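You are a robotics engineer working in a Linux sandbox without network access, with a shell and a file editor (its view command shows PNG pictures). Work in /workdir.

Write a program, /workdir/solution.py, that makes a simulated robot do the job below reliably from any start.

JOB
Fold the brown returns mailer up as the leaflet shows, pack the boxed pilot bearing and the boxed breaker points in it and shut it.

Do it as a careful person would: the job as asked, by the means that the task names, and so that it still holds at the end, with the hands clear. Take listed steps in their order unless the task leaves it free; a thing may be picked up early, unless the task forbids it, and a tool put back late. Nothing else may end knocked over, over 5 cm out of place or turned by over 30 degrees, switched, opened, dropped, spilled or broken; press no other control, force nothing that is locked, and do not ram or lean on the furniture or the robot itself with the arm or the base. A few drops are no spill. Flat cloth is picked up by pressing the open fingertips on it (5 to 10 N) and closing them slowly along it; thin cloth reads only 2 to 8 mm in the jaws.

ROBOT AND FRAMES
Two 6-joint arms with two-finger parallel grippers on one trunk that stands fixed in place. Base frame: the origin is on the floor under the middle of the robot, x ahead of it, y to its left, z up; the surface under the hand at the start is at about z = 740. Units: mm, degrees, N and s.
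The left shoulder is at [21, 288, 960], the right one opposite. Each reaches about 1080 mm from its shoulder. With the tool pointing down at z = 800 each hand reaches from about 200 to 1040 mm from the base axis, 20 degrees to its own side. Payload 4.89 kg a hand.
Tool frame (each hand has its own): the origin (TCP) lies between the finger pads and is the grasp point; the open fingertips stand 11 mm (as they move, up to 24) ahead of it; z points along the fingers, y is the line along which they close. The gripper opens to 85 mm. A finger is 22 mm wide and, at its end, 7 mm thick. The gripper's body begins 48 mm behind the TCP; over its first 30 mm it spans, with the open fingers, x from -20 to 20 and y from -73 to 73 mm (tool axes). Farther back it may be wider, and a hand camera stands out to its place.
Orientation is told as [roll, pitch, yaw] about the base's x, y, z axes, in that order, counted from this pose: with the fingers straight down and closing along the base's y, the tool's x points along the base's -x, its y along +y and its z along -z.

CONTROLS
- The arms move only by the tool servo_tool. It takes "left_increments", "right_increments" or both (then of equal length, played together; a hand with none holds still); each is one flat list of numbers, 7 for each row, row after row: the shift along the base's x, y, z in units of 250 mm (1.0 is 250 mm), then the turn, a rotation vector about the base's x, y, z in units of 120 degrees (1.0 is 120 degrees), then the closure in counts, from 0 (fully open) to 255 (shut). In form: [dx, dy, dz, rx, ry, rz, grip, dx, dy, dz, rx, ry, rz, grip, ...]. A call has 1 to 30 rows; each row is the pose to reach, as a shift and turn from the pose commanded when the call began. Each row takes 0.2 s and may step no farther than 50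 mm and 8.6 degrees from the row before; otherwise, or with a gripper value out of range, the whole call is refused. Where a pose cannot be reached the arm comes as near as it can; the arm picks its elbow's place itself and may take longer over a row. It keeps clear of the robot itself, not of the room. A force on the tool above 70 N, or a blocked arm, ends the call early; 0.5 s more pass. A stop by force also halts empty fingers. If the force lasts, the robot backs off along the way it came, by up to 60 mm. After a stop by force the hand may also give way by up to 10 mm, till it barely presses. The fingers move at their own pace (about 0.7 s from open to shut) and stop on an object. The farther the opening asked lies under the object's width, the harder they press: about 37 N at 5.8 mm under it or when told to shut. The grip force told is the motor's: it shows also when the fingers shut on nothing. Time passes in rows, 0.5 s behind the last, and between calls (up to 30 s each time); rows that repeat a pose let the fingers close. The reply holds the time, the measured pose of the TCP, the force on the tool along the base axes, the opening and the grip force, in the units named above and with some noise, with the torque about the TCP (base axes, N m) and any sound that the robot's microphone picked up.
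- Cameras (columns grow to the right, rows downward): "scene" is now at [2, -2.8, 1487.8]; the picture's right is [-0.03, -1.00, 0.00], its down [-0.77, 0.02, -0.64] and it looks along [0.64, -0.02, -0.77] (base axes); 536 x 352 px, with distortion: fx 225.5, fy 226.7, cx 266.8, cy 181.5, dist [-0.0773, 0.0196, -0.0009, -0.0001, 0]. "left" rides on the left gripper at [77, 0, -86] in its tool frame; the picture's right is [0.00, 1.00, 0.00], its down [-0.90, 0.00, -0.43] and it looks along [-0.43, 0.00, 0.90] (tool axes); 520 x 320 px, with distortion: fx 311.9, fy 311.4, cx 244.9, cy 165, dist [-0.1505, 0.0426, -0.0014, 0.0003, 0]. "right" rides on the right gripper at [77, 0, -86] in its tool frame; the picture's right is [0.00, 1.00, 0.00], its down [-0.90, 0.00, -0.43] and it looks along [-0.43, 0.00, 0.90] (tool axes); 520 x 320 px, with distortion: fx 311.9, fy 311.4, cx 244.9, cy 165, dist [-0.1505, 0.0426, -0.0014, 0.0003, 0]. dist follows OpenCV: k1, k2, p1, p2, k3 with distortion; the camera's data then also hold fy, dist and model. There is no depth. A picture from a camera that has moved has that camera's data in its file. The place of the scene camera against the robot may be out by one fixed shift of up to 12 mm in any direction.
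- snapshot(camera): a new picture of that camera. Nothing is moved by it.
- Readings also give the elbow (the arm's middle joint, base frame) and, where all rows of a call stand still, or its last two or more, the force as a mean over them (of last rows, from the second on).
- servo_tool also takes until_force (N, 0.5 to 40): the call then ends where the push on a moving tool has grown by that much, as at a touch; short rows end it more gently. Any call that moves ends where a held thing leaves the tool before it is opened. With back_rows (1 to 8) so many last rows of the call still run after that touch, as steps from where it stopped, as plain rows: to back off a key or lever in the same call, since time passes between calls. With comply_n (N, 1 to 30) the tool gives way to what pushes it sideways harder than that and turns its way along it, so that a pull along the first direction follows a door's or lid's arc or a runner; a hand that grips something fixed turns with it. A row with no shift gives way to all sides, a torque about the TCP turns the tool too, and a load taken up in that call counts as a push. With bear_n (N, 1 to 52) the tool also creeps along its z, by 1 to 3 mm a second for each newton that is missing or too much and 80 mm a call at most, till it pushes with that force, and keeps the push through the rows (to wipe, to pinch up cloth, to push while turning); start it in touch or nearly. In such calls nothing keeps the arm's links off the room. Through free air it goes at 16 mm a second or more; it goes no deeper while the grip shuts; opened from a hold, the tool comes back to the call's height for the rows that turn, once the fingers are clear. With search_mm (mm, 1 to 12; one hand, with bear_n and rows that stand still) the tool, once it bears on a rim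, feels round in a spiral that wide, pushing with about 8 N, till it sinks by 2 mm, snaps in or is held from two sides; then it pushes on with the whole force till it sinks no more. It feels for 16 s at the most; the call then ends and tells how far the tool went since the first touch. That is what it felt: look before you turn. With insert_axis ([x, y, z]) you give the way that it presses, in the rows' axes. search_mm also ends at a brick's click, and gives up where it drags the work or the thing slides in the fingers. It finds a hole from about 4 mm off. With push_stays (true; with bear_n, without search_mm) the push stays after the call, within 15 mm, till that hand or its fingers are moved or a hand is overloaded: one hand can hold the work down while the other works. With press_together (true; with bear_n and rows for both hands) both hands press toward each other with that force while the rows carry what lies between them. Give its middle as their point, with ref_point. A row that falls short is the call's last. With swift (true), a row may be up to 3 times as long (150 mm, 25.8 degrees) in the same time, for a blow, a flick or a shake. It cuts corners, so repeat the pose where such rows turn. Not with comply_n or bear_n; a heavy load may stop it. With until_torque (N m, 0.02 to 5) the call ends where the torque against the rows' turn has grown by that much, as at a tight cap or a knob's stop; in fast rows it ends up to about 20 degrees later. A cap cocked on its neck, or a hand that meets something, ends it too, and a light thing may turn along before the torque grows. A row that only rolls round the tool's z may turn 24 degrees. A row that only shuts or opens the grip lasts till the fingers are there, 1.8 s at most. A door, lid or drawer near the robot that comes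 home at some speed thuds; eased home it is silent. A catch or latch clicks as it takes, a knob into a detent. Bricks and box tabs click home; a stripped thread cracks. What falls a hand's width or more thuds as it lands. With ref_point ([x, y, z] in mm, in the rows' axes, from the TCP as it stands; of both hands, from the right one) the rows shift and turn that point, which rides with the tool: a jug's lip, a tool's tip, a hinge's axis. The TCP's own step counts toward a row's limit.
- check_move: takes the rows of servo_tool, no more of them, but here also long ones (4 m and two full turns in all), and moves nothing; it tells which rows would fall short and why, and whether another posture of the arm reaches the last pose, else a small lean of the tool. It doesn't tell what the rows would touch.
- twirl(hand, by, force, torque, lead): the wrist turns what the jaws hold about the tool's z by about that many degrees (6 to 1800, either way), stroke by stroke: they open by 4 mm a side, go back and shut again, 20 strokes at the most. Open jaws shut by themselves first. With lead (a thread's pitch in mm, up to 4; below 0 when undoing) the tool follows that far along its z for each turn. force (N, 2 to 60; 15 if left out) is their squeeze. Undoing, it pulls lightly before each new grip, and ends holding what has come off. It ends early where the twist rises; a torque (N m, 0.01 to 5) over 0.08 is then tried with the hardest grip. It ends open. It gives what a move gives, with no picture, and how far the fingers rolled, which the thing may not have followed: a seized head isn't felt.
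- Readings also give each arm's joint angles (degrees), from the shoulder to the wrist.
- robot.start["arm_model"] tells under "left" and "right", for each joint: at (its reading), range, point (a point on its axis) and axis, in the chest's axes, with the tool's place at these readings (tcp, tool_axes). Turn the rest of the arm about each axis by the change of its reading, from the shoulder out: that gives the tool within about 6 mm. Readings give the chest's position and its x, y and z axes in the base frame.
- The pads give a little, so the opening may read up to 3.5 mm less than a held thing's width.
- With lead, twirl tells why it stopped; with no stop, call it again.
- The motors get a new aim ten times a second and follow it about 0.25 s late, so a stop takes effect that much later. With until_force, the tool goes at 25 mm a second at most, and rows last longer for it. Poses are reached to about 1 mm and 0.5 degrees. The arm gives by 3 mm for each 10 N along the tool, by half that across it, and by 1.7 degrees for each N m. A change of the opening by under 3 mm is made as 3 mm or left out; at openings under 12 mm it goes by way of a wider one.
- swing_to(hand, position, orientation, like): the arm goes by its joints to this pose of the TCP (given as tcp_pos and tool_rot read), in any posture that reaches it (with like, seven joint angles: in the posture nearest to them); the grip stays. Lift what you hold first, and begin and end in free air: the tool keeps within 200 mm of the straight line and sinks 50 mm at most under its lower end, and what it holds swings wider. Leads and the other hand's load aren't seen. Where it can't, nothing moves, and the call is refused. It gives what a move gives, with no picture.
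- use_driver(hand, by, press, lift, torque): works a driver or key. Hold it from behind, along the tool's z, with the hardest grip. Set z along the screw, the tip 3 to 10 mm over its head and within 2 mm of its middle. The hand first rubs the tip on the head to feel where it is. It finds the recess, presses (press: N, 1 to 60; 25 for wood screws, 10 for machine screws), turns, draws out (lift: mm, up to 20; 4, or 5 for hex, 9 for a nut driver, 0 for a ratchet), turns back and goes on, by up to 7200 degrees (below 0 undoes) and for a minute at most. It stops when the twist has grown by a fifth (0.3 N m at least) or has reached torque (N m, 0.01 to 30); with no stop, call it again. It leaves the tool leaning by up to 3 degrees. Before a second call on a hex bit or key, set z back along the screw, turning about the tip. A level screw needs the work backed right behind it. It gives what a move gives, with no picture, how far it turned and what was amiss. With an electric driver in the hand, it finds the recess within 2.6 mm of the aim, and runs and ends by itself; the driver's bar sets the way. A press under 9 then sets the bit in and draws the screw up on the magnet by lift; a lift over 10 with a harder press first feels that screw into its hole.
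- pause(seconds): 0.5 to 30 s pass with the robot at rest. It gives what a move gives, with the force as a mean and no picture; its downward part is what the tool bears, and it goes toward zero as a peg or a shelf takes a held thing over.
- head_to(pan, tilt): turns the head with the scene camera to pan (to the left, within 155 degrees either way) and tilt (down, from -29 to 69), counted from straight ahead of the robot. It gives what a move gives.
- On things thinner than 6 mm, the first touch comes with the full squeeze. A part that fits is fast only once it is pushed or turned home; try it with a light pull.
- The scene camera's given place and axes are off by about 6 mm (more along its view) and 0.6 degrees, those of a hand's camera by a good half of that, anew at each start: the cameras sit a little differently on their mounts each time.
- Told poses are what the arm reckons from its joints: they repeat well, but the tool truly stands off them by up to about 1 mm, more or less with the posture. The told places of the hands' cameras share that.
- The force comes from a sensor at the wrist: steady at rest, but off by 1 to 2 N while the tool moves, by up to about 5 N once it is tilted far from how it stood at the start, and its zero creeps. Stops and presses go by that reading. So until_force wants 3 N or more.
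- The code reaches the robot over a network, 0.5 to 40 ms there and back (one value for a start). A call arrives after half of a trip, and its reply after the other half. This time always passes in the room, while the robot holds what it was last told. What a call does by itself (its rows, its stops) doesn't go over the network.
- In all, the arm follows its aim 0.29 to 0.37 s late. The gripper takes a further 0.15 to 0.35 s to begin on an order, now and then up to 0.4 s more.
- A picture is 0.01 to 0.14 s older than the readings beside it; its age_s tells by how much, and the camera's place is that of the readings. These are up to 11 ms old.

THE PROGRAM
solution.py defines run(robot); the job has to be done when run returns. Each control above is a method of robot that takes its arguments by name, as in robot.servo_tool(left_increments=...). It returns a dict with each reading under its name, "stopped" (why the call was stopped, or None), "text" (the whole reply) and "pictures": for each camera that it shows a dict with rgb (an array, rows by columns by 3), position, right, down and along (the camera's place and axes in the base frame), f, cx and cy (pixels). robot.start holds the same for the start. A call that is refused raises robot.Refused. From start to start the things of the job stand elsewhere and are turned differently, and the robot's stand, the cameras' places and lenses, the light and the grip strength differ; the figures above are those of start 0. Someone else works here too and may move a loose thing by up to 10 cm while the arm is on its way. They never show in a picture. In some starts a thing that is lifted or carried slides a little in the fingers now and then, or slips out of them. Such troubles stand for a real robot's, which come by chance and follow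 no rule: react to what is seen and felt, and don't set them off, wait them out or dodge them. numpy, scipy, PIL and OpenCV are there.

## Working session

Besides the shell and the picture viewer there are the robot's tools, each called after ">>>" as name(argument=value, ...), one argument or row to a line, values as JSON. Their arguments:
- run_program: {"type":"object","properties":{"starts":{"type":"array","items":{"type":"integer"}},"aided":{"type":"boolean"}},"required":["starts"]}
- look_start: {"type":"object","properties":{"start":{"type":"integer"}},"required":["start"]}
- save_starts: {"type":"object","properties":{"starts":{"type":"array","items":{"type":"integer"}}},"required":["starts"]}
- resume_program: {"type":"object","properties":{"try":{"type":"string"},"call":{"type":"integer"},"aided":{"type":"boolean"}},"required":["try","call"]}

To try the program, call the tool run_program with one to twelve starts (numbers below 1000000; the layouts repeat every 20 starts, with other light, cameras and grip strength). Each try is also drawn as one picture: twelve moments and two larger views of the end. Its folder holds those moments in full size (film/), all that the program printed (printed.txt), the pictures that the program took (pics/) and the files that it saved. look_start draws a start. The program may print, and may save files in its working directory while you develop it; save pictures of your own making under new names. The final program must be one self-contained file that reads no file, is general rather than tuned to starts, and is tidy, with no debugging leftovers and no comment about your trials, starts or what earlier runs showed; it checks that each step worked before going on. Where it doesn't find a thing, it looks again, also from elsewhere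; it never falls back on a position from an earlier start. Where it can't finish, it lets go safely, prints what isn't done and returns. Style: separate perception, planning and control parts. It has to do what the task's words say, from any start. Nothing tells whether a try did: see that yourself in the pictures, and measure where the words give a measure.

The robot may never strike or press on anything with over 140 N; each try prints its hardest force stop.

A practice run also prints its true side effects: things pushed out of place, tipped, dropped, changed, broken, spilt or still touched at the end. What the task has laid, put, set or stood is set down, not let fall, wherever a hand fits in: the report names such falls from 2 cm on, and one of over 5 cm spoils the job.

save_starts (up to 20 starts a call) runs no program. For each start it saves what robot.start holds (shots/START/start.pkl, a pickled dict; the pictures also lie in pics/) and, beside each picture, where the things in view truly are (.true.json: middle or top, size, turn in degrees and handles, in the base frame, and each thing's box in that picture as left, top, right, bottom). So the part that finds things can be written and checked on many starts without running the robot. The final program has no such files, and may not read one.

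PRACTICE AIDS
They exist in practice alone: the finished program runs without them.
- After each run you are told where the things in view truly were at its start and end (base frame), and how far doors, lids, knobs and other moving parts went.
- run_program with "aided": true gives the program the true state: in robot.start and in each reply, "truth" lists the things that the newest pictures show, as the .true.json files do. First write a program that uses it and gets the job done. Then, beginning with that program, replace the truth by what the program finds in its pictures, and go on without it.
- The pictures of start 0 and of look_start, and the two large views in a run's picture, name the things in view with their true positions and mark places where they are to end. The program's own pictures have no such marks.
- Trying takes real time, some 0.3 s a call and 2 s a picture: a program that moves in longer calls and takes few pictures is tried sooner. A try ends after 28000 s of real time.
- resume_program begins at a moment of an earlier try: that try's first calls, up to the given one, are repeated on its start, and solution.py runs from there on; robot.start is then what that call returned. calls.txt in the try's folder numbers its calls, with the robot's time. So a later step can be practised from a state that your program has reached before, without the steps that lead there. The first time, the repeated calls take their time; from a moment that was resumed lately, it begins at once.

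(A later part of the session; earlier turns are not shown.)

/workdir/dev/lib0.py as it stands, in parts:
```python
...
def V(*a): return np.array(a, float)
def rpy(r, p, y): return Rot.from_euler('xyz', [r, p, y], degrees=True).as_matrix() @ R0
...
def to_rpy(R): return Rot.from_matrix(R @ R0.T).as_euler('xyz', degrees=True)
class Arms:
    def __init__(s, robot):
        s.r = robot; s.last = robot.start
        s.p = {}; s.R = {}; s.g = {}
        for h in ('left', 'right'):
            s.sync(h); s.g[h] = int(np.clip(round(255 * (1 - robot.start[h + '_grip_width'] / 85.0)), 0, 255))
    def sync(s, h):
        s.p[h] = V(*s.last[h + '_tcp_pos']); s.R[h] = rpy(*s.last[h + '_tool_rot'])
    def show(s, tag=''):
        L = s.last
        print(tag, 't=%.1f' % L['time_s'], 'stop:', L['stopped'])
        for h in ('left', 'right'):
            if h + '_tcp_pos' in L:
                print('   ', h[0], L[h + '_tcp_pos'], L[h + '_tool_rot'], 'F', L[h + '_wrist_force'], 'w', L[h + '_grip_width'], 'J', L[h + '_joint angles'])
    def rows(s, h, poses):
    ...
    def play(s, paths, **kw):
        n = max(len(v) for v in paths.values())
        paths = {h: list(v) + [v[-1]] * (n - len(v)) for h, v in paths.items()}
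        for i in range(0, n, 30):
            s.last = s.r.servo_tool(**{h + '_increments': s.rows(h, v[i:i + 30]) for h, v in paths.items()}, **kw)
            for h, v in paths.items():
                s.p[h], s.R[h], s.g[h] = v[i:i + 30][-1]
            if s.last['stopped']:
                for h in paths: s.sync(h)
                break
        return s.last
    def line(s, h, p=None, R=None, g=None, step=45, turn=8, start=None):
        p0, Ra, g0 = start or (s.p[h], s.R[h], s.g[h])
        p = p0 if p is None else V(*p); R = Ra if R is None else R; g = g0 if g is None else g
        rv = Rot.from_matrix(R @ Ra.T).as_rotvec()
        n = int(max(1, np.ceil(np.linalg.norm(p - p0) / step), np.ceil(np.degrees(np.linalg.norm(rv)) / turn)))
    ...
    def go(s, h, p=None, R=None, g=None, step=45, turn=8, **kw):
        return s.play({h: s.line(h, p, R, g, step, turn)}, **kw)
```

>>> run_program(
  starts=[0],
  aided=true,
)

```text
start 0: the program ran to its end; ended at 6 s after 4 calls; force stops 0; side effects: none; picture: runs/002_start0/film.png
truly, at the start (base frame, mm): brown returns mailer middle [596.0, -83.0, 741.0], turned -93.0 degrees; boxed pilot bearing middle [669.0, 228.0, 749.0], turned -128.0 degrees; brown returns mailer inside top [600.0, -83.0, 743.0], turned -93.0 degrees; boxed breaker points middle [590.0, -372.0, 749.0], turned -87.0 degrees; brown returns mailer left inner wall middle [606.0, 106.0, 741.0], turned to -0.0 degrees (shut 90.0, open 0.0); brown returns mailer left wall top middle [604.0, 72.0, 741.0], turned to -0.0 degrees (shut 90.0, open 0.0); brown returns mailer left front ear middle [520.0, 29.0, 741.0], turned to -0.0 degrees (shut 90.0, open 0.0); brown returns mailer left outer wall middle [602.0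, 37.0, 741.0], turned to -0.0 degrees (shut 90.0, open 0.0); brown returns mailer right inner wall middle [586.0, -271.0, 741.0], turned to -0.0 degrees (shut 90.0, open 0.0); brown returns mailer right wall top middle [587.0, -237.0, 741.0], turned to -0.0 degrees (shut 90.0, open 0.0); brown returns mailer left back ear middle [683.0, 20.0, 741.0], turned to 0.0 degrees (shut 90.0, open 0.0); brown returns mailer right outer wall middle [589.0, -202.0, 741.0], turned to -0.0 degrees (shut 90.0, open 0.0); brown returns mailer front wall middle [513.0, -78.0, 741.0], turned to 0.0 degrees (shut 90.0, open 0.0); brown returns mailer right back ear middle [671.0, -194.0, 741.0], turned to 0.0 degrees (shut 90.0, open 0.0); brown returns mailer right front ear middle [508.0, -186.0, 741.0], turned to -0.0 degrees (shut 90.0, open 0.0); brown returns mailer left lid wing middle [765.0, 9.0, 741.0], turned to 0.0 degrees (shut 90.0, open 0.0)
truly, at the end (base frame, mm): brown returns mailer middle [596.0, -83.0, 741.0], turned -93.0 degrees; boxed pilot bearing middle [669.0, 228.0, 749.0], turned -128.0 degrees; brown returns mailer inside top [600.0, -83.0, 743.0], turned -93.0 degrees; boxed breaker points middle [590.0, -372.0, 749.0], turned -87.0 degrees; brown returns mailer left lid wing middle [765.0, 9.0, 741.0], turned to 0.0 degrees (shut 90.0, open 0.0); brown returns mailer left back ear middle [683.0, 20.0, 741.0], turned to 0.0 degrees (shut 90.0, open 0.0); brown returns mailer lid middle [760.0, -91.0, 741.0], turned to -0.0 degrees (shut 90.0, open 0.0); mailer leaflet middle [1004.0, 77.0, 873.0], turned -75.0 degrees; brown returns mailer back wall middle [679.0, -87.0, 741.0], turned to -0.0 degrees (shut 90.0, open 0.0); brown returns mailer left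 outer wall middle [602.0, 37.0, 741.0], turned to -0.0 degrees (shut 90.0, open 0.0); brown returns mailer left wall top middle [604.0, 72.0, 741.0], turned to -0.0 degrees (shut 90.0, open 0.0); brown returns mailer tuck flap middle [837.0, -95.0, 741.0], turned to -0.0 degrees (shut 90.0, open 0.0); brown returns mailer left inner wall middle [606.0, 106.0, 741.0], turned to -0.0 degrees (shut 90.0, open 0.0); brown returns mailer right lid wing middle [754.0, -191.0, 741.0], turned to 0.0 degrees (shut 90.0, open 0.0); brown returns mailer left front ear middle [520.0, 29.0, 741.0], turned to -0.0 degrees (shut 90.0, open 0.0); brown returns mailer right back ear middle [671.0, -194.0, 741.0], turned to 0.0 degrees (shut 90.0, open 0.0)
truly, parts that move: brown returns mailer left inner wall turns from 90 (shut) to 0 (open) degrees: -0 at the start, -0 to -0 on the way, -0 at the end; brown returns mailer left wall top turns from 90 (shut) to 0 (open) degrees: -0 at the start, -0 to -0 on the way, -0 at the end; brown returns mailer left front ear turns from 90 (shut) to 0 (open) degrees: -0 at the start, -0 to -0 on the way, -0 at the end; brown returns mailer left outer wall turns from 90 (shut) to 0 (open) degrees: -0 at the start, -0 to -0 on the way, -0 at the end; brown returns mailer right inner wall turns from 90 (shut) to 0 (open) degrees: -0 at the start, -0 to -0 on the way, -0 at the end; brown returns mailer right wall top turns from 90 (shut) to 0 (open) degrees: -0 at the start, -0 to -0 on the way, -0 at the end; brown returns mailer left back ear turns from 90 (shut) to 0 (open) degrees: 0 at the start, 0 to 0 on the way, 0 at the end; brown returns mailer right outer wall turns from 90 (shut) to 0 (open) degrees: -0 at the start, -0 to -0 on the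 way, -0 at the end
ft lid wing', 'centre': [765.0, 9.0, 741.0], 'handles': [[776.0, 31.0, 741.0]], 'moves': 'turns', 'axis': [1.0, -0.05, 0.0], 'pivot': [762.0, -14.0, 741.0], 'now': 0.0, 'shut_open': [90.0, 0.0]}
{'name': 'brown returns mailer left back ear', 'centre': [683.0, 20.0, 741.0], 'handles': [[680.0, 38.0, 741.0]], 'moves': 'turns', 'axis': [1.0, -0.05, 0.0], 'pivot': [684.0, -2.0, 741.0], 'now': 0.0, 'shut_open': [90.0, 0.0]}
{'name': 'brown returns mailer lid', 'centre': [760.0, -91.0, 741.0], 'moves': 'turns', 'axis': [-0.05, -1.0, 0.0], 'pivot': [710.0, -89.0, 741.0], 'now': -0.0, 'shut_open': [90.0, 0.0]}
{'name': 'mailer leaflet', 'centre': [1004.0, 77.0, 873.0], 'size': [420.0, 193.0, 265.0], 'yaw': -75.0, 'tilt': 0, 'foot_top_z': [740.0, 1005.0]}
{'name': 'brown returns mailer back wall', 'centre': [679.0, -87.0, 741.0], 'moves': 'turns', 'axis': [-0.05, -1.0, 0.0], 'pivot': [647.0, -85.0, 741.0], 'now': -0.0, 'shut_open': [90.0, 0.0]}
{'name': 'brown returns mailer left outer wall', 'centre': [602.0, 37.0, 741.0], 'moves': 'turns', 'axis': [1.0, -0.05, 0.0], 'pivot': [600.0, 6.0, 741.0], 'now': -0.0, 'shut_open': [90.0, 0.0]}
{'name': 'brown returns mailer left wall top', 'centre': [604.0, 72.0, 741.0], 'moves': 'turns', 'axis': [1.0, -0.05, 0.0], 'pivot': [604.0, 68.0, 741.0], 'now': -0.0, 'shut_open': [90.0, 0.0]}
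{'name': 'brown returns mailer tuck flap', 'centre': [837.0, -95.0, 741.0], 'handles': [[857.0, -96.0, 741.0]], 'moves': 'turns', 'axis': [-0.05, -1.0, 0.0], 'pivot': [809.0, -94.0, 741.0], 'now': -0.0, 'shut_open': [90.0, 0.0]}
{'name': 'brown returns mailer left inner wall', 'centre': [606.0, 106.0, 741.0], 'handles': [[607.0, 129.0, 741.0]], 'moves': 'turns', 'axis': [1.0, -0.05, 0.0], 'pivot': [604.0, 75.0, 741.0], 'now': -0.0, 'shut_open': [90.0, 0.0]}
{'name': 'brown returns mailer right lid wing', 'centre': [754.0, -191.0, 741.0], 'handles': [[763.0, -215.0, 741.0]], 'moves': 'turns', 'axis': [-1.0, 0.05, 0.0], 'pivot': [754.0, -168.0, 741.0], 'now': 0.0, 'shut_open': [90.0, 0.0]}
{'name': 'brown returns mailer left front ear', 'centre': [520.0, 29.0, 741.0], 'handles': [[525.0, 46.0, 741.0]], 'moves': 'turns', 'axis': [1.0, -0.05, 0.0], 'pivot': [516.0, 7.0, 741.0], 'now': -0.0, 'shut_open': [90.0, 0.0]}
{'name': 'brown returns mailer right back ear', 'centre': [671.0, -194.0, 741.0], 'handles': [[667.0, -211.0, 741.0]], 'moves': 'turns', 'axis': [-1.0, 0.05, 0.0], 'pivot': [675.0, -172.0, 741.0], 'now': 0.0, 'shut_open': [90.0, 0.0]}
```

```bash
cd /workdir; ls -R runs/002_start0; grep -v "^{'name" runs/002_start0/printed.txt; cat runs/002_start0/calls.txt
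```

```text
runs/002_start0:
calls.txt
film
film.png
pics
printed.txt
solution.py

runs/002_start0/film:
00_0s.png
01_0s.png
02_6s.png
03_6s.png
04_6s.png
05_6s.png
06_6s.png
07_6s.png
08_6s.png
09_6s.png
10_6s.png
11_6s.png

runs/002_start0/pics:
000_left.json
000_left.png
000_right.json
000_right.png
000_scene.json
000_scene.png
004_right.json
004_right.png
005_scene.json
005_scene.png
dict_keys(['stopped', 'text', 'time_s', 'left_tcp_pos', 'left_tool_rot', 'left_wrist_force', 'left_torque', 'left_grip_width', 'left_grip_force', 'left_joint angles', 'left_elbow', 'right_tcp_pos', 'right_tool_rot', 'right_wrist_force', 'right_torque', 'right_grip_width', 'right_grip_force', 'right_joint angles', 'right_elbow', 'chest position', 'chest axes', 'head pan, tilt', 'truth', 'pictures', 'arm_model'])
l t=1.7 stop: None
    l [599.6, 350.1, 1100.2] [-0.2, 0.0, 0.0] F [-0.6, -0.5, -0.2] w 85.1 J [-7.0, 5.1, 0.0, 91.0, 96.0, 89.8, -7.0]
    r [611.7, -405.7, 1051.6] [0.0, 0.0, 0.0] F [0.3, -0.5, 0.0] w 85.1 J [-12.6, 7.2, 0.0, 95.8, 103.0, 90.0, -12.6]
time_s: 1.7
left_tcp_pos: [599.6, 350.1, 1100.2]
left_tool_rot: [-0.2, 0.0, 0.0]
left_wrist_force: [-0.6, -0.5, -0.2]
left_torque: [0.07, -0.09, 0.0]
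left_grip_width: 85.1
left_grip_force: 0.0
left_joint angles: [-7.0, 5.1, 0.0, 91.0, 96.0, 89.8, -7.0]
left_elbow: [98.1, 418.1, 1383.1]
right_tcp_pos: [611.7, -405.7, 1051.6]
right_tool_rot: [0.0, 0.0, 0.0]
right_wrist_force: [0.3, -0.5, 0.0]
right_torque: [0.08, 0.04, 0.01]
right_grip_width: 85.1
right_grip_force: 0.0
right_joint angles: [-12.6, 7.2, 0.0, 95.8, 103.0, 90.0, -12.6]
right_elbow: [114.1, -424.9, 1382.0]
left joints allow a turn about the tool's z of: [160.0, -180.0]
chest position: [-0.1, 0.1, 960.0]
chest axes: [[1.0, 0.0001, 0.0], [-0.0001, 1.0, 0.0], [0.0, 0.0, 1.0]]
head pan, tilt: [-1.8, 50.4]
dict_keys(['stopped', 'text', 'time_s', 'left_tcp_pos', 'left_tool_rot', 'left_wrist_force', 'left_torque', 'left_grip_width', 'left_grip_force', 'left_joint angles', 'left_elbow', 'right_tcp_pos', 'right_tool_rot', 'right_wrist_force', 'right_torque', 'right_grip_width', 'right_grip_force', 'right_joint angles', 'right_elbow', "left joints allow a turn about the tool's z of", 'chest position', 'chest axes', 'head pan, tilt', 'truth', 'pictures']) dict_keys([])
r t=5.5 stop: None
    l [599.8, 349.7, 1100.1] [0.0, 0.0, 0.0] F [0.1, -0.2, -0.1] w 85.1 J [-6.9, 5.1, 0.0, 91.0, 96.1, 90.0, -6.9]
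    r [750.6, 38.8, 1054.1] [0.0, -34.7, 10.1] F [-1.0, -0.3, 1.9] w 85.1 J [27.1, 33.4, 0.0, 73.9, 140.9, 99.5, 14.1]
taken
1 1.7 s servo_tool
2 5.5 s servo_tool
3 5.6 s snapshot
4 5.6 s snapshot
```

View /workdir/runs/002_start0/film.png

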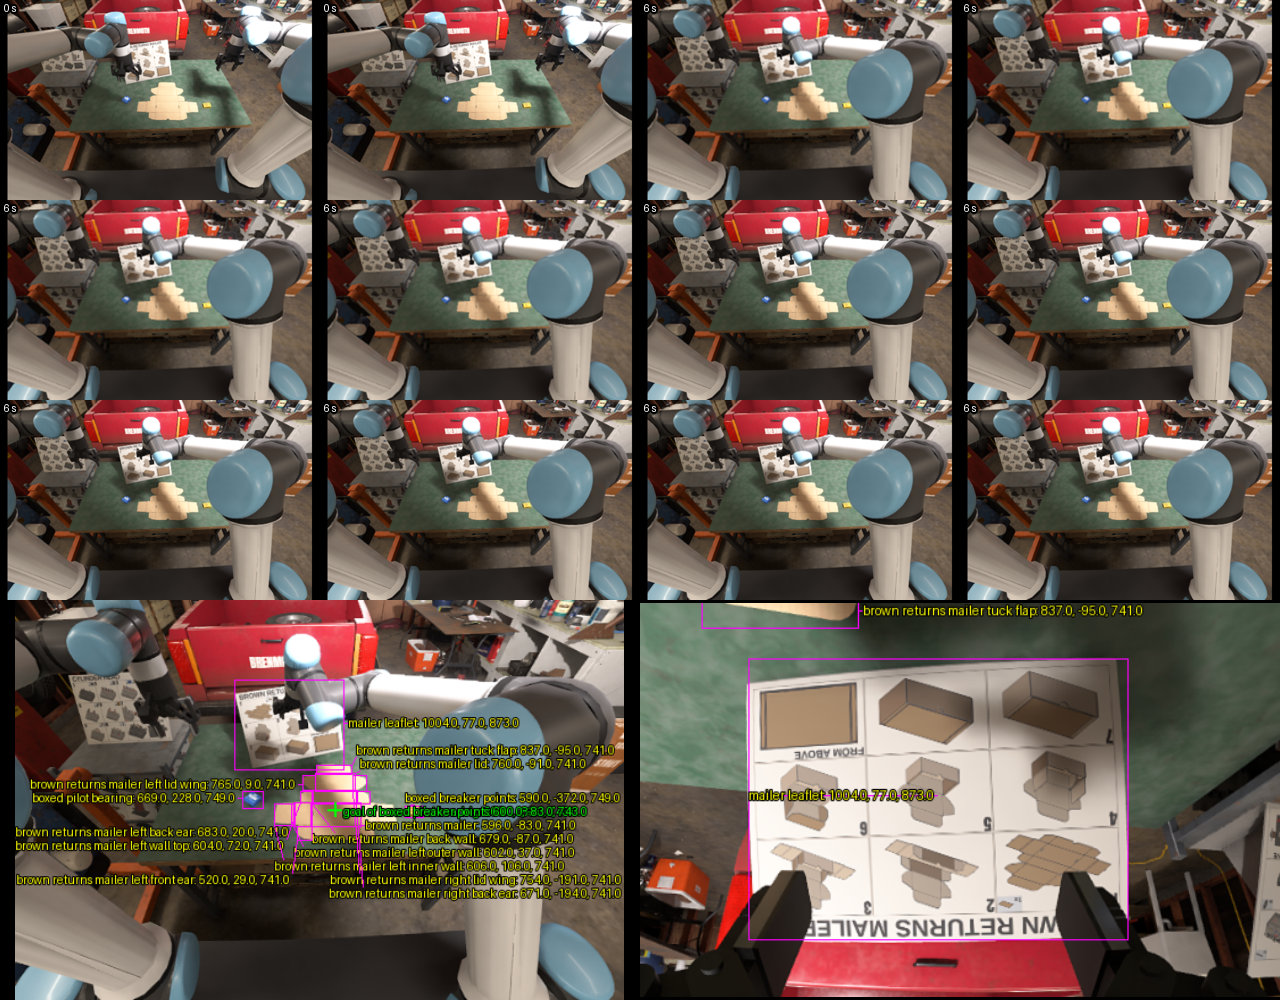

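```bash
cd /workdir; cat > dev/e1.py <<'EOF'
def run(robot):
    A = Arms(robot)
    A.go('left', (500, 450, 1100), g=0)
    R = rpy(0, -30, 15)
    def campose(c, R): return V(*c) - R @ V(77, 0, -86)
    al = R @ V(-0.43, 0, 0.9); rt = R @ V(0, 1, 0); up = R @ V(-0.9, 0, -0.43)
    c0 = V(1004, 77, 873)
    A.go('right', campose(c0 - al * 330, R), R)
    for v in (95, 0, -80):
        for u in (135, 0, -135):
            A.go('right', campose(c0 - al * 175 + rt * u + up * (v+15), R), R); A.show('r')
            r = robot.snapshot(camera='right')
    A.go('right', campose(c0 - al * 330, R), R)
    R = rpy(0, 25.5, 0)
    for c in [(690, -85, 1200), (560, -83, 1000), (760, -90, 1000), (590, -220, 940), (600, 50, 940)]:
        A.go('right', campose(c, R), R); A.show('r')
        r = robot.snapshot(camera='right')
EOF
cat dev/lib0.py dev/e1.py > solution.py
```

```text
(no output)
```

>>> run_program(
  starts=[0],
)

```text
start 0: the program ran to its end; ended at 32 s after 31 calls; force stops 0; side effects: none; picture: runs/003_start0/film.png
truly, at the start (base frame, mm): brown returns mailer middle [596.0, -83.0, 741.0], turned -93.0 degrees; boxed pilot bearing middle [669.0, 228.0, 749.0], turned -128.0 degrees; brown returns mailer inside top [600.0, -83.0, 743.0], turned -93.0 degrees; boxed breaker points middle [590.0, -372.0, 749.0], turned -87.0 degrees; brown returns mailer left inner wall middle [606.0, 106.0, 741.0], turned to -0.0 degrees (shut 90.0, open 0.0); brown returns mailer left wall top middle [604.0, 72.0, 741.0], turned to -0.0 degrees (shut 90.0, open 0.0); brown returns mailer left front ear middle [520.0, 29.0, 741.0], turned to -0.0 degrees (shut 90.0, open 0.0); brown returns mailer left outer wall middle [602.0, 37.0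, 741.0], turned to -0.0 degrees (shut 90.0, open 0.0); brown returns mailer right inner wall middle [586.0, -271.0, 741.0], turned to -0.0 degrees (shut 90.0, open 0.0); brown returns mailer right wall top middle [587.0, -237.0, 741.0], turned to -0.0 degrees (shut 90.0, open 0.0); brown returns mailer left back ear middle [683.0, 20.0, 741.0], turned to 0.0 degrees (shut 90.0, open 0.0); brown returns mailer right outer wall middle [589.0, -202.0, 741.0], turned to -0.0 degrees (shut 90.0, open 0.0); brown returns mailer front wall middle [513.0, -78.0, 741.0], turned to 0.0 degrees (shut 90.0, open 0.0); brown returns mailer right back ear middle [671.0, -194.0, 741.0], turned to 0.0 degrees (shut 90.0, open 0.0); brown returns mailer right front ear middle [508.0, -186.0, 741.0], turned to -0.0 degrees (shut 90.0, open 0.0); brown returns mailer left lid wing middle [765.0, 9.0, 741.0], turned to 0.0 degrees (shut 90.0, open 0.0)
truly, at the end (base frame, mm): brown returns mailer middle [596.0, -83.0, 741.0], turned -93.0 degrees; boxed pilot bearing middle [669.0, 228.0, 749.0], turned -128.0 degrees; brown returns mailer inside top [600.0, -83.0, 743.0], turned -93.0 degrees; boxed breaker points middle [590.0, -372.0, 749.0], turned -87.0 degrees; brown returns mailer front wall middle [513.0, -78.0, 741.0], turned to 0.0 degrees (shut 90.0, open 0.0); brown returns mailer left front ear middle [520.0, 29.0, 741.0], turned to -0.0 degrees (shut 90.0, open 0.0); brown returns mailer left outer wall middle [602.0, 37.0, 741.0], turned to -0.0 degrees (shut 90.0, open 0.0); brown returns mailer right front ear middle [508.0, -186.0, 741.0], turned to -0.0 degrees (shut 90.0, open 0.0); brown returns mailer back wall middle [679.0, -87.0, 741.0], turned to -0.0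 degrees (shut 90.0, open 0.0); brown returns mailer left wall top middle [604.0, 72.0, 741.0], turned to -0.0 degrees (shut 90.0, open 0.0); brown returns mailer right outer wall middle [589.0, -202.0, 741.0], turned to -0.0 degrees (shut 90.0, open 0.0); brown returns mailer left back ear middle [683.0, 20.0, 741.0], turned to 0.0 degrees (shut 90.0, open 0.0); brown returns mailer left inner wall middle [606.0, 106.0, 741.0], turned to -0.0 degrees (shut 90.0, open 0.0); brown returns mailer right wall top middle [587.0, -237.0, 741.0], turned to -0.0 degrees (shut 90.0, open 0.0); brown returns mailer right back ear middle [671.0, -194.0, 741.0], turned to 0.0 degrees (shut 90.0, open 0.0); brown returns mailer lid middle [760.0, -91.0, 741.0], turned to -0.0 degrees (shut 90.0, open 0.0)
truly, parts that move: brown returns mailer left inner wall turns from 90 (shut) to 0 (open) degrees: -0 at the start, -0 to -0 on the way, -0 at the end; brown returns mailer left wall top turns from 90 (shut) to 0 (open) degrees: -0 at the start, -0 to -0 on the way, -0 at the end; brown returns mailer left front ear turns from 90 (shut) to 0 (open) degrees: -0 at the start, -0 to -0 on the way, -0 at the end; brown returns mailer left outer wall turns from 90 (shut) to 0 (open) degrees: -0 at the start, -0 to -0 on the way, -0 at the end; brown returns mailer right inner wall turns from 90 (shut) to 0 (open) degrees: -0 at the start, -0 to -0 on the way, -0 at the end; brown returns mailer right wall top turns from 90 (shut) to 0 (open) degrees: -0 at the start, -0 to -0 on the way, -0 at the end; brown returns mailer left back ear turns from 90 (shut) to 0 (open) degrees: 0 at the start, 0 to 0 on the way, 0 at the end; brown returns mailer right outer wall turns from 90 (shut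) to 0 (open) degrees: -0 at the start, -0 to -0 on the way, -0 at the end
.0] F [0.1, -0.1, 0.0] w 85.1 J [-21.6, -9.5, 0.0, 105.0, 95.4, 89.9, -21.6]
    r [889.9, -35.4, 945.7] [0.3, -30.2, 14.9] F [-0.6, -0.3, 1.6] w 85.1 J [16.6, 50.2, 0.0, 58.8, 139.2, 90.6, 1.5]
r t=15.5 stop: None
    l [499.9, 449.6, 1100.1] [0.0, 0.0, 0.0] F [0.1, 0.2, 0.1] w 85.1 J [-21.6, -9.5, 0.0, 105.0, 95.4, 90.0, -21.6]
    r [925.4, -166.7, 945.7] [0.3, -30.2, 14.8] F [-1.1, 0.2, 1.3] w 85.1 J [6.6, 47.9, 0.0, 62.9, 140.8, 85.6, -7.1]
r t=17.6 stop: None
    l [499.7, 450.1, 1100.0] [0.0, 0.0, 0.0] F [0.1, 0.5, -0.3] w 85.1 J [-21.6, -9.5, 0.0, 105.0, 95.4, 90.0, -21.6]
    r [812.0, 83.0, 880.7] [0.1, -30.2, 14.8] F [-0.3, -0.3, 1.6] w 85.1 J [26.8, 53.2, 0.0, 63.1, 146.0, 95.9, 10.4]
r t=19.2 stop: None
    l [499.8, 449.5, 1100.2] [0.0, 0.0, 0.0] F [0.0, 0.4, -0.3] w 85.1 J [-21.6, -9.5, 0.0, 104.9, 95.4, 89.9, -21.6]
    r [846.5, -47.2, 880.4] [0.3, -30.2, 14.9] F [-0.7, 0.4, 0.9] w 85.1 J [16.7, 48.3, 0.0, 73.0, 151.5, 90.6, 1.6]
r t=20.7 stop: None
    l [499.8, 449.5, 1100.2] [0.0, 0.0, 0.0] F [0.0, 0.2, -0.2] w 85.1 J [-21.6, -9.5, 0.0, 104.9, 95.4, 90.0, -21.6]
    r [881.4, -177.3, 879.6] [0.3, -30.2, 14.9] F [-0.5, -0.2, 0.9] w 85.1 J [6.1, 46.3, 0.0, 76.8, 153.0, 85.4, -7.6]
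r t=24.8 stop: None
    l [499.7, 449.6, 1100.2] [0.0, 0.0, 0.0] F [-0.1, 0.2, 0.4] w 85.1 J [-21.6, -9.5, 0.0, 105.0, 95.4, 90.0, -21.6]
    r [634.1, -190.9, 1087.2] [0.0, 24.9, -0.1] F [0.1, -1.1, -1.2] w 85.1 J [7.9, 31.0, 0.0, 55.4, 61.8, 86.6, 7.3]
r t=26.7 stop: None
    l [499.7, 449.7, 1100.2] [0.0, 0.0, 0.0] F [0.1, 0.2, 0.3] w 85.1 J [-21.6, -9.5, 0.0, 104.9, 95.4, 90.0, -21.6]
    r [503.9, -188.9, 886.7] [0.0, 25.2, -0.2] F [-0.4, -0.4, -1.2] w 85.1 J [9.9, 21.4, 0.0, 100.6, 97.2, 85.8, 9.1]
r t=28.4 stop: None
    l [499.9, 449.7, 1100.1] [0.0, 0.0, 0.0] F [0.0, -0.3, -0.6] w 85.1 J [-21.6, -9.5, 0.0, 105.0, 95.4, 90.0, -21.6]
    r [704.0, -196.2, 886.4] [0.0, 25.2, -0.1] F [0.0, -1.0, -1.0] w 85.1 J [6.8, 45.2, 0.0, 61.3, 81.5, 87.1, 6.3]
r t=30.2 stop: None
    l [499.7, 449.5, 1100.2] [-0.1, 0.0, 0.0] F [0.0, -0.3, 0.1] w 85.1 J [-21.6, -9.5, 0.0, 104.9, 95.4, 89.9, -21.6]
    r [533.8, -326.5, 826.8] [0.1, 25.0, -0.1] F [-0.3, -0.7, -1.3] w 85.1 J [-4.1, 25.2, 0.0, 105.6, 105.8, 91.6, -3.6]
r t=32.4 stop: None
    l [499.7, 450.1, 1100.1] [0.0, 0.0, 0.0] F [-0.4, 0.2, 0.0] w 85.1 J [-21.6, -9.5, 0.0, 105.0, 95.4, 90.0, -21.6]
    r [543.8, -55.3, 826.4] [-0.2, 25.1, -0.1] F [-1.0, -0.7, -1.0] w 85.1 J [20.7, 37.2, 0.0, 85.6, 99.1, 81.5, 19.0]
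```

```bash
cd /workdir; grep "   r " runs/003_start0/printed.txt | head -4; python3 -c "
from PIL import Image
import glob
fs=sorted(glob.glob('runs/003_start0/pics/*_right.png'))[1:]
print(fs)
W=Image.new('RGB',(520*3,320*3))
for i,f in enumerate(fs[:9]):
    W.paste(Image.open(f).rotate(180),(520*(i%3),320*(i//3)))
W.save('pics/leaf.png')
"
```

```text
    r [907.4, 108.9, 1024.0] [0.2, -30.2, 14.8] F [-0.9, -0.7, 1.4] w 85.1 J [25.5, 73.0, 0.0, 2.4, 105.2, 95.1, 9.3]
    r [942.4, -21.8, 1023.6] [0.3, -30.2, 14.9] F [-0.5, -0.2, 0.9] w 85.1 J [16.5, 57.6, 0.0, 33.1, 120.9, 90.5, 1.4]
    r [977.0, -152.4, 1024.0] [0.3, -30.2, 14.8] F [-1.1, 0.0, 0.8] w 85.1 J [7.2, 54.3, 0.0, 39.4, 123.6, 85.9, -6.6]
    r [855.5, 94.2, 945.9] [0.1, -30.2, 14.8] F [0.2, -0.2, 1.4] w 85.1 J [26.2, 56.2, 0.0, 47.2, 133.1, 95.6, 9.9]
['runs/003_start0/pics/005_right.png', 'runs/003_start0/pics/007_right.png', 'runs/003_start0/pics/009_right.png', 'runs/003_start0/pics/012_right.png', 'runs/003_start0/pics/014_right.png', 'runs/003_start0/pics/016_right.png', 'runs/003_start0/pics/019_right.png', 'runs/003_start0/pics/021_right.png', 'runs/003_start0/pics/023_right.png', 'runs/003_start0/pics/027_right.png', 'runs/003_start0/pics/029_right.png', 'runs/003_start0/pics/031_right.png', 'runs/003_start0/pics/034_right.png', 'runs/003_start0/pics/036_right.png']
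```

View /workdir/pics/leaf.png

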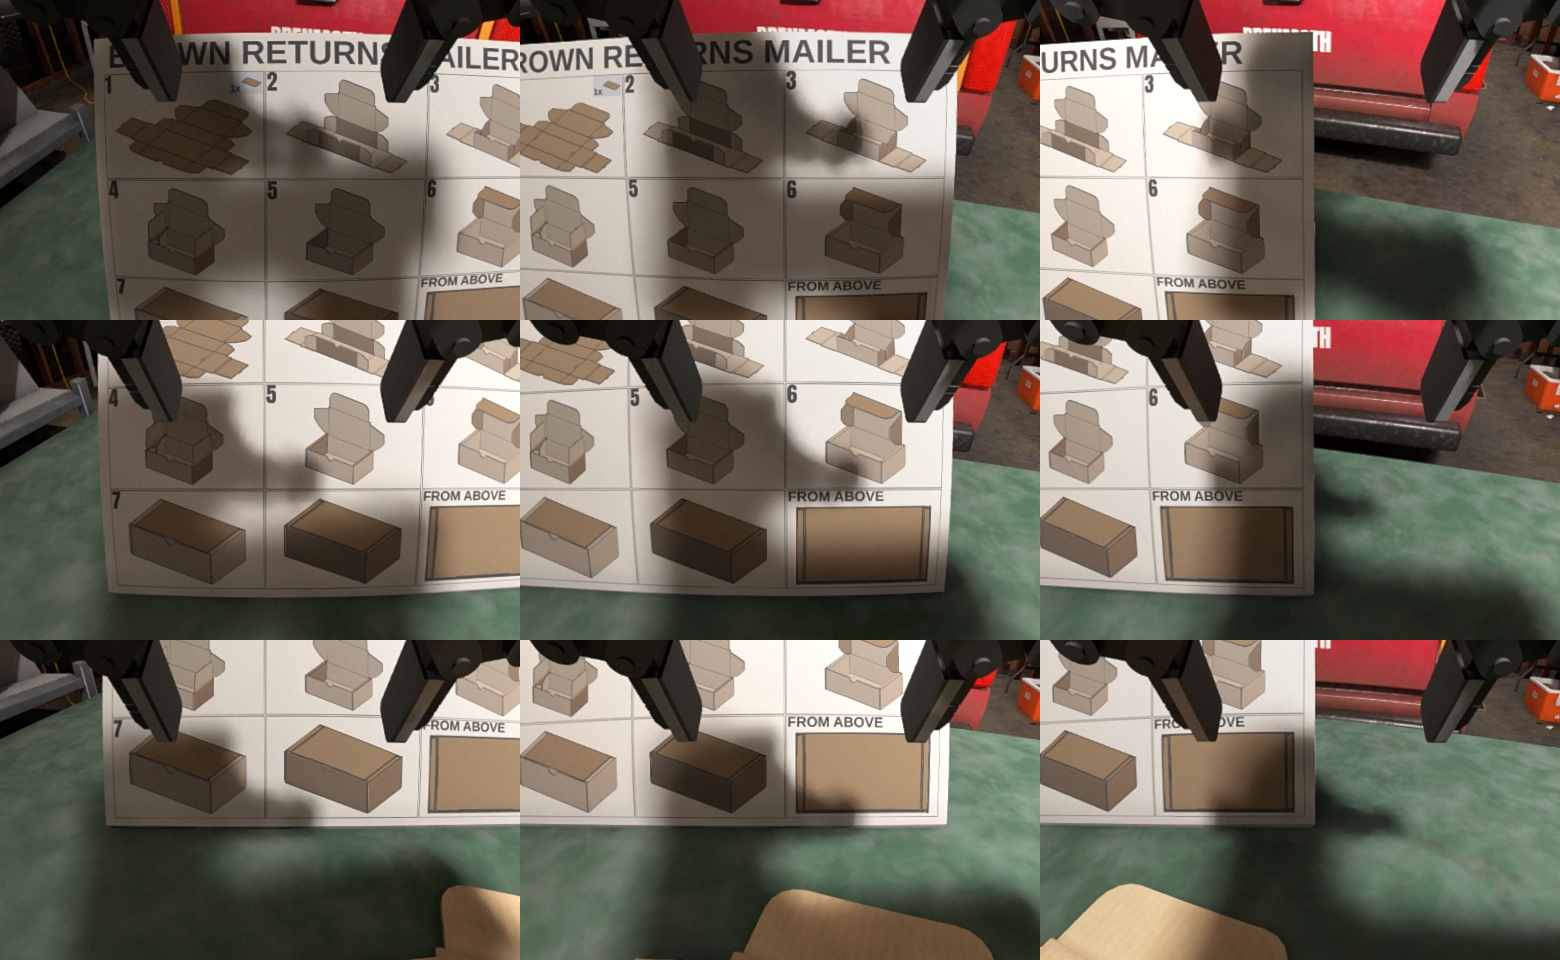

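```bash
cd /workdir; python3 -c "
from PIL import Image
import numpy as np
P='runs/003_start0/pics/'
def c(f,b,s=3):
    im=Image.open(P+f).rotate(180).crop(b); a=np.asarray(im).astype(float); a=255*(a/255)**0.6
    return Image.fromarray(a.astype('uint8')).resize(((b[2]-b[0])*s,(b[3]-b[1])*s),Image.LANCZOS)
W=Image.new('RGB',(1440,640))
W.paste(c('005_right.png',(265,72,425,178)),(0,0))
W.paste(c('007_right.png',(270,72,430,178)),(480,0))
W.paste(c('005_right.png',(105,178,265,282)),(960,0))
W.paste(c('012_right.png',(265,64,425,170)),(0,320))
W.paste(c('014_right.png',(265,64,425,170)),(480,320))
W.paste(c('012_right.png',(105,168,265,274)),(960,320))
W.save('pics/leaf2.png')
W=Image.new('RGB',(520*3,320*2))
for i,f in enumerate(['027','029','031','034','036']):
    W.paste(Image.open(P+f+'_right.png').rotate(180),(520*(i%3),320*(i//3)))
W.save('pics/blank.png')
"
```

```text
(no output)
```

View /workdir/pics/leaf2.png

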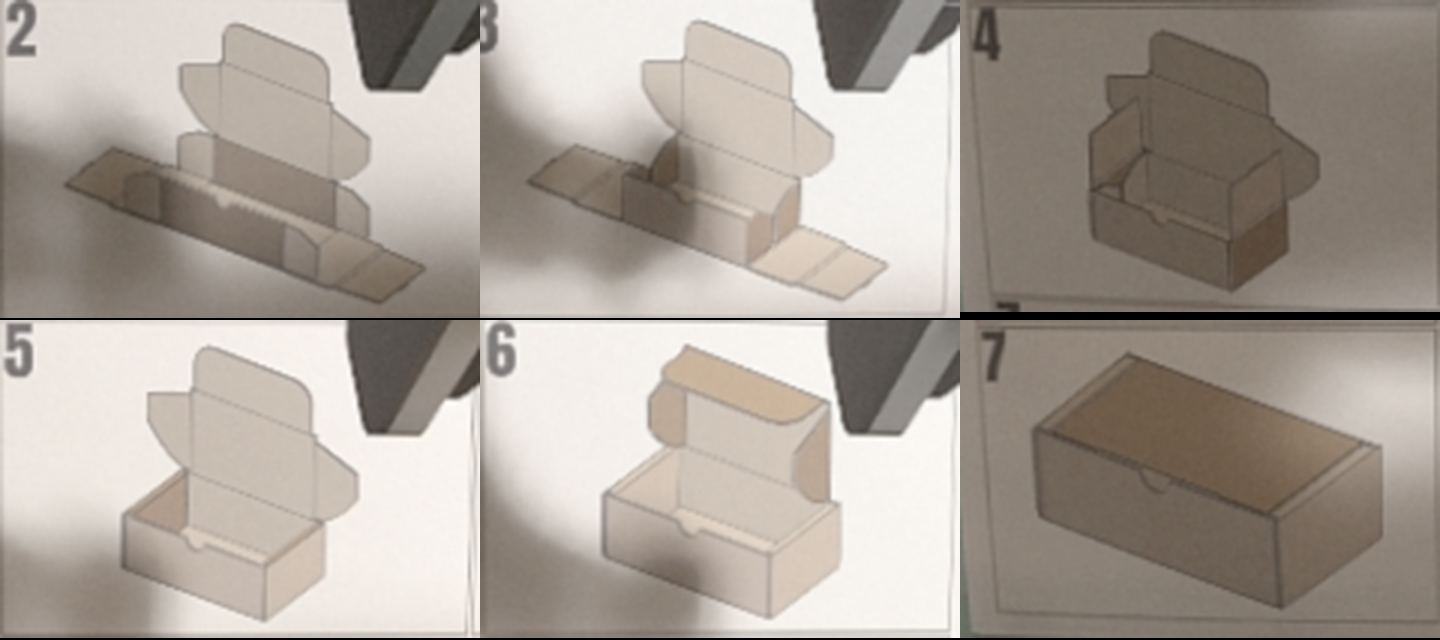

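View /workdir/pics/blank.png

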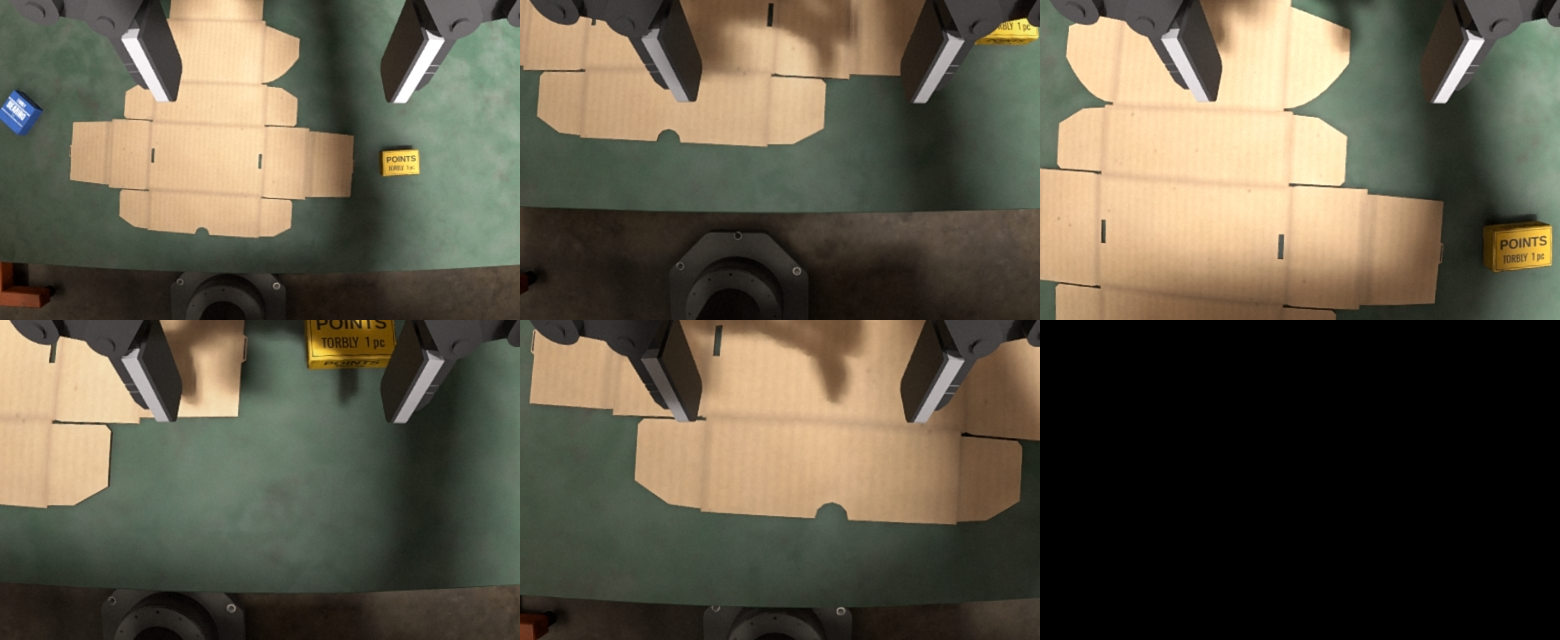

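```bash
cd /workdir; pip list 2>/dev/null | head -40; python3 - <<'EOF'
import re
s=open('dev/lib0.py').read()
s=s.replace("""            if s.last['stopped']:
                for h in paths: s.sync(h)
                break
""","""            for h in paths:
                if np.linalg.norm(s.p[h] - s.last[h + '_tcp_pos']) > 15:
                    print('OFF', h, s.p[h].round(), s.last['text'][-300:]); s.sync(h)
            if s.last['stopped']:
                for h in paths: s.sync(h)
                break
""")
s=s.replace("print(tag, 't=%.1f'","log(tag, 't=%.1f'").replace("print('   ', h[0]","log('   ', h[0]")
s=s.replace("class Arms:","""def log(*a):
    with open('log.txt', 'a') as f: print(*a, file=f)
class Arms:""")
open('dev/lib0.py','w').write(s)
EOF
cat > dev/e1.py <<'EOF'
def run(robot):
    A = Arms(robot)
    A.go('left', (500, 450, 1100), g=0)
    def campose(c, R): return V(*c) - R @ V(77, 0, -86)
    R = rpy(0, 25.5, 0)
    for c in [(690, -85, 1150), (600, -83, 980), (800, -90, 960), (620, -220, 920), (630, 50, 920), (720, -190, 920)]:
        A.go('right', campose(c, R), R); A.show('r')
        r = robot.snapshot(camera='right')
    # look at the left gripper from the side
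    A.go('right', (500, -300, 950), rpy(0, 0, 0))
    A.go('left', (620, 150, 880), rpy(0, 0, 90), g=255)
    R = rpy(0, -64.5, 90)
    A.go('right', campose((620, -130, 930), R), R); A.show('r')
    robot.snapshot(camera='right')
    A.go('left', g=128); A.go('left', g=128); robot.snapshot(camera='right'); A.show()
    A.go('left', g=0); A.go('left', g=0); robot.snapshot(camera='right'); A.show()
    A.go('left', R=rpy(0, 0, 0), g=255); robot.snapshot(camera='right'); A.show()
    A.go('left', (620, 260, 880), g=255); robot.snapshot(camera='right'); A.show()
    A.go('left', R=rpy(0, 0, 90), g=255); robot.snapshot(camera='right'); A.show()
    for g in (240, 220, 200, 160, 100, 50):
        A.go('left', g=g); A.go('left', g=g); log(g, A.last['left_grip_width'])
EOF
cat dev/lib0.py dev/e1.py > solution.py
```

```text
(no output)
```

>>> run_program(
  starts=[0],
  aided=true,
)

```text
start 0: the program ran to its end; ended at 50 s after 41 calls; force stops 0; side effects: none; picture: runs/004_start0/film.png
truly, at the start (base frame, mm): brown returns mailer middle [596.0, -83.0, 741.0], turned -93.0 degrees; boxed pilot bearing middle [669.0, 228.0, 749.0], turned -128.0 degrees; brown returns mailer inside top [600.0, -83.0, 743.0], turned -93.0 degrees; boxed breaker points middle [590.0, -372.0, 749.0], turned -87.0 degrees; brown returns mailer left inner wall middle [606.0, 106.0, 741.0], turned to -0.0 degrees (shut 90.0, open 0.0); brown returns mailer left wall top middle [604.0, 72.0, 741.0], turned to -0.0 degrees (shut 90.0, open 0.0); brown returns mailer left front ear middle [520.0, 29.0, 741.0], turned to -0.0 degrees (shut 90.0, open 0.0); brown returns mailer left outer wall middle [602.0, 37.0, 741.0], turned to -0.0 degrees (shut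 90.0, open 0.0); brown returns mailer right inner wall middle [586.0, -271.0, 741.0], turned to -0.0 degrees (shut 90.0, open 0.0); brown returns mailer right wall top middle [587.0, -237.0, 741.0], turned to -0.0 degrees (shut 90.0, open 0.0); brown returns mailer left back ear middle [683.0, 20.0, 741.0], turned to 0.0 degrees (shut 90.0, open 0.0); brown returns mailer right outer wall middle [589.0, -202.0, 741.0], turned to -0.0 degrees (shut 90.0, open 0.0); brown returns mailer front wall middle [513.0, -78.0, 741.0], turned to 0.0 degrees (shut 90.0, open 0.0); brown returns mailer right back ear middle [671.0, -194.0, 741.0], turned to 0.0 degrees (shut 90.0, open 0.0); brown returns mailer right front ear middle [508.0, -186.0, 741.0], turned to -0.0 degrees (shut 90.0, open 0.0); brown returns mailer left lid wing middle [765.0, 9.0, 741.0], turned to 0.0 degrees (shut 90.0, open 0.0)
truly, at the end (base frame, mm): brown returns mailer middle [596.0, -83.0, 741.0], turned -93.0 degrees; boxed pilot bearing middle [669.0, 228.0, 749.0], turned -128.0 degrees; brown returns mailer inside top [600.0, -83.0, 743.0], turned -93.0 degrees; boxed breaker points middle [590.0, -372.0, 749.0], turned -87.0 degrees; brown returns mailer left inner wall middle [606.0, 106.0, 741.0], turned to -0.0 degrees (shut 90.0, open 0.0); brown returns mailer left outer wall middle [602.0, 37.0, 741.0], turned to -0.0 degrees (shut 90.0, open 0.0); brown returns mailer left back ear middle [683.0, 20.0, 741.0], turned to 0.0 degrees (shut 90.0, open 0.0); brown returns mailer left wall top middle [604.0, 72.0, 741.0], turned to -0.0 degrees (shut 90.0, open 0.0); brown returns mailer back wall middle [679.0, -87.0, 741.0], turned to -0.0 degrees (shut 90.0, open 0.0); brown returns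 mailer left front ear middle [520.0, 29.0, 741.0], turned to -0.0 degrees (shut 90.0, open 0.0); brown returns mailer front wall middle [513.0, -78.0, 741.0], turned to 0.0 degrees (shut 90.0, open 0.0); brown returns mailer left lid wing middle [765.0, 9.0, 741.0], turned to 0.0 degrees (shut 90.0, open 0.0); brown returns mailer lid middle [760.0, -91.0, 741.0], turned to -0.0 degrees (shut 90.0, open 0.0); brown returns mailer right back ear middle [671.0, -194.0, 741.0], turned to 0.0 degrees (shut 90.0, open 0.0); brown returns mailer right outer wall middle [589.0, -202.0, 741.0], turned to -0.0 degrees (shut 90.0, open 0.0); brown returns mailer right front ear middle [508.0, -186.0, 741.0], turned to -0.0 degrees (shut 90.0, open 0.0)
truly, parts that move: brown returns mailer left inner wall turns from 90 (shut) to 0 (open) degrees: -0 at the start, -0 to -0 on the way, -0 at the end; brown returns mailer left wall top turns from 90 (shut) to 0 (open) degrees: -0 at the start, -0 to -0 on the way, -0 at the end; brown returns mailer left front ear turns from 90 (shut) to 0 (open) degrees: -0 at the start, -0 to -0 on the way, -0 at the end; brown returns mailer left outer wall turns from 90 (shut) to 0 (open) degrees: -0 at the start, -0 to -0 on the way, -0 at the end; brown returns mailer right inner wall turns from 90 (shut) to 0 (open) degrees: -0 at the start, -0 to -0 on the way, -0 at the end; brown returns mailer right wall top turns from 90 (shut) to 0 (open) degrees: -0 at the start, -0 to -0 on the way, -0 at the end; brown returns mailer left back ear turns from 90 (shut) to 0 (open) degrees: 0 at the start, 0 to 0 on the way, 0 at the end; brown returns mailer right outer wall turns from 90 (shut) to 0 (open) degrees: -0 at the start, -0 to -0 on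 the way, -0 at the end
OFF right [832. -90. 849.]  as the arm can: row 5 (row 5: joint 3 at its end (1 is at the shoulder); short by 35.0 mm and 0.0 degrees)
right joints allow a turn about the tool's z of: [160.0, -180.0]
chest position: [-0.1, 0.1, 960.0]
chest axes: [[1.0, 0.0, 0.0], [0.0, 1.0, 0.0], [0.0, 0.0, 1.0]]
head pan, tilt: [-1.8, 50.4]
```

```bash
cd /workdir; ls runs/004_start0 runs/004_start0/pics; cat runs/004_start0/log.txt | tail -32
```

```text
runs/004_start0:
calls.txt
film
film.png
log.txt
pics
printed.txt
solution.py

runs/004_start0/pics:
000_left.json
000_left.png
000_right.json
000_right.png
000_scene.json
000_scene.png
003_right.json
003_right.png
006_right.json
006_right.png
008_right.json
008_right.png
010_right.json
010_right.png
013_right.json
013_right.png
015_right.json
015_right.png
021_right.json
021_right.png
024_right.json
024_right.png
028_right.json
028_right.png
030_right.json
030_right.png
032_right.json
032_right.png
035_right.json
035_right.png
    l [499.9, 449.5, 1100.1] [-0.1, 0.0, 0.0] F [-0.2, -0.1, 0.2] w 85.1 J [-21.6, -9.5, 0.0, 104.9, 95.4, 89.9, -21.6]
    r [651.9, -219.9, 809.8] [0.2, 25.5, 0.1] F [0.0, -0.7, -1.4] w 85.1 J [5.3, 42.3, 0.0, 78.9, 95.8, 87.6, 4.7]
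r t=12.3 stop: None
    l [499.6, 450.1, 1100.0] [0.0, 0.0, 0.0] F [0.7, 0.1, 0.3] w 85.1 J [-21.6, -9.5, 0.0, 105.0, 95.4, 90.0, -21.6]
    r [662.6, 50.3, 810.2] [-0.1, 25.6, 0.1] F [0.3, -0.2, -1.0] w 85.1 J [24.6, 60.1, 0.0, 45.1, 81.7, 79.8, 22.3]
r t=14.3 stop: None
    l [500.1, 449.4, 1100.2] [0.0, 0.0, 0.0] F [0.4, -0.2, -0.1] w 85.1 J [-21.6, -9.5, 0.0, 104.9, 95.4, 89.9, -21.6]
    r [752.4, -190.3, 809.8] [0.2, 25.6, 0.1] F [-0.1, -0.9, -1.2] w 85.1 J [6.7, 56.8, 0.0, 51.3, 82.6, 86.9, 6.0]
r t=24.1 stop: None
    l [619.7, 150.2, 879.8] [0.1, 0.0, 90.0] F [0.0, 0.5, 0.5] w 0.0 J [13.3, 25.6, 0.0, 98.8, 124.3, 90.0, 103.3]
    r [620.5, -18.8, 963.1] [0.4, -64.3, 89.6] F [0.5, -1.9, -0.5] w 85.1 J [4.9, 28.7, 0.0, 107.4, 146.1, 26.2, -78.6]
 t=26.9 stop: None
    l [619.6, 150.1, 879.8] [0.1, 0.0, 90.0] F [0.2, 0.2, 0.3] w 42.5 J [13.3, 25.6, 0.0, 98.8, 124.3, 90.0, 103.3]
    r [620.6, -19.0, 963.3] [0.4, -64.3, 89.5] F [0.5, -1.8, -0.7] w 85.1 J [4.9, 28.7, 0.0, 107.4, 146.2, 26.1, -78.6]
 t=29.3 stop: None
    l [619.6, 150.1, 879.8] [0.1, 0.0, 90.0] F [-0.1, 0.5, 0.2] w 84.8 J [13.3, 25.6, 0.0, 98.8, 124.3, 90.0, 103.3]
    r [620.6, -19.0, 963.3] [0.4, -64.3, 89.5] F [0.6, -1.8, -0.4] w 85.1 J [4.9, 28.7, 0.0, 107.4, 146.2, 26.1, -78.6]
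 t=32.5 stop: None
    l [619.4, 150.0, 879.7] [0.0, 0.0, 0.1] F [0.0, 0.2, 0.3] w 0.0 J [13.3, 25.5, 0.0, 98.9, 124.5, 90.0, 13.4]
    r [620.6, -19.0, 963.3] [0.4, -64.3, 89.5] F [0.7, -1.5, -0.3] w 85.1 J [4.9, 28.7, 0.0, 107.4, 146.2, 26.1, -78.6]
 t=33.8 stop: None
    l [619.6, 260.2, 880.2] [-0.2, -0.1, 0.1] F [0.2, -0.3, 0.5] w 0.0 J [2.6, 21.0, 0.0, 105.8, 126.8, 89.8, 2.7]
    r [620.6, -18.8, 963.3] [0.4, -64.3, 89.6] F [0.7, -2.3, -0.6] w 85.1 J [4.9, 28.7, 0.0, 107.4, 146.2, 26.1, -78.5]
 t=37.0 stop: None
    l [619.5, 260.1, 880.2] [0.1, 0.0, 90.3] F [0.2, -0.1, 0.0] w 0.0 J [2.7, 21.0, 0.0, 105.7, 126.6, 90.0, 92.9]
    r [620.6, -19.0, 963.3] [0.4, -64.3, 89.5] F [0.2, -1.8, -0.4] w 85.1 J [4.9, 28.7, 0.0, 107.4, 146.2, 26.1, -78.6]
240 5.9
220 12.1
200 18.0
160 32.0
100 52.0
50 68.8
```

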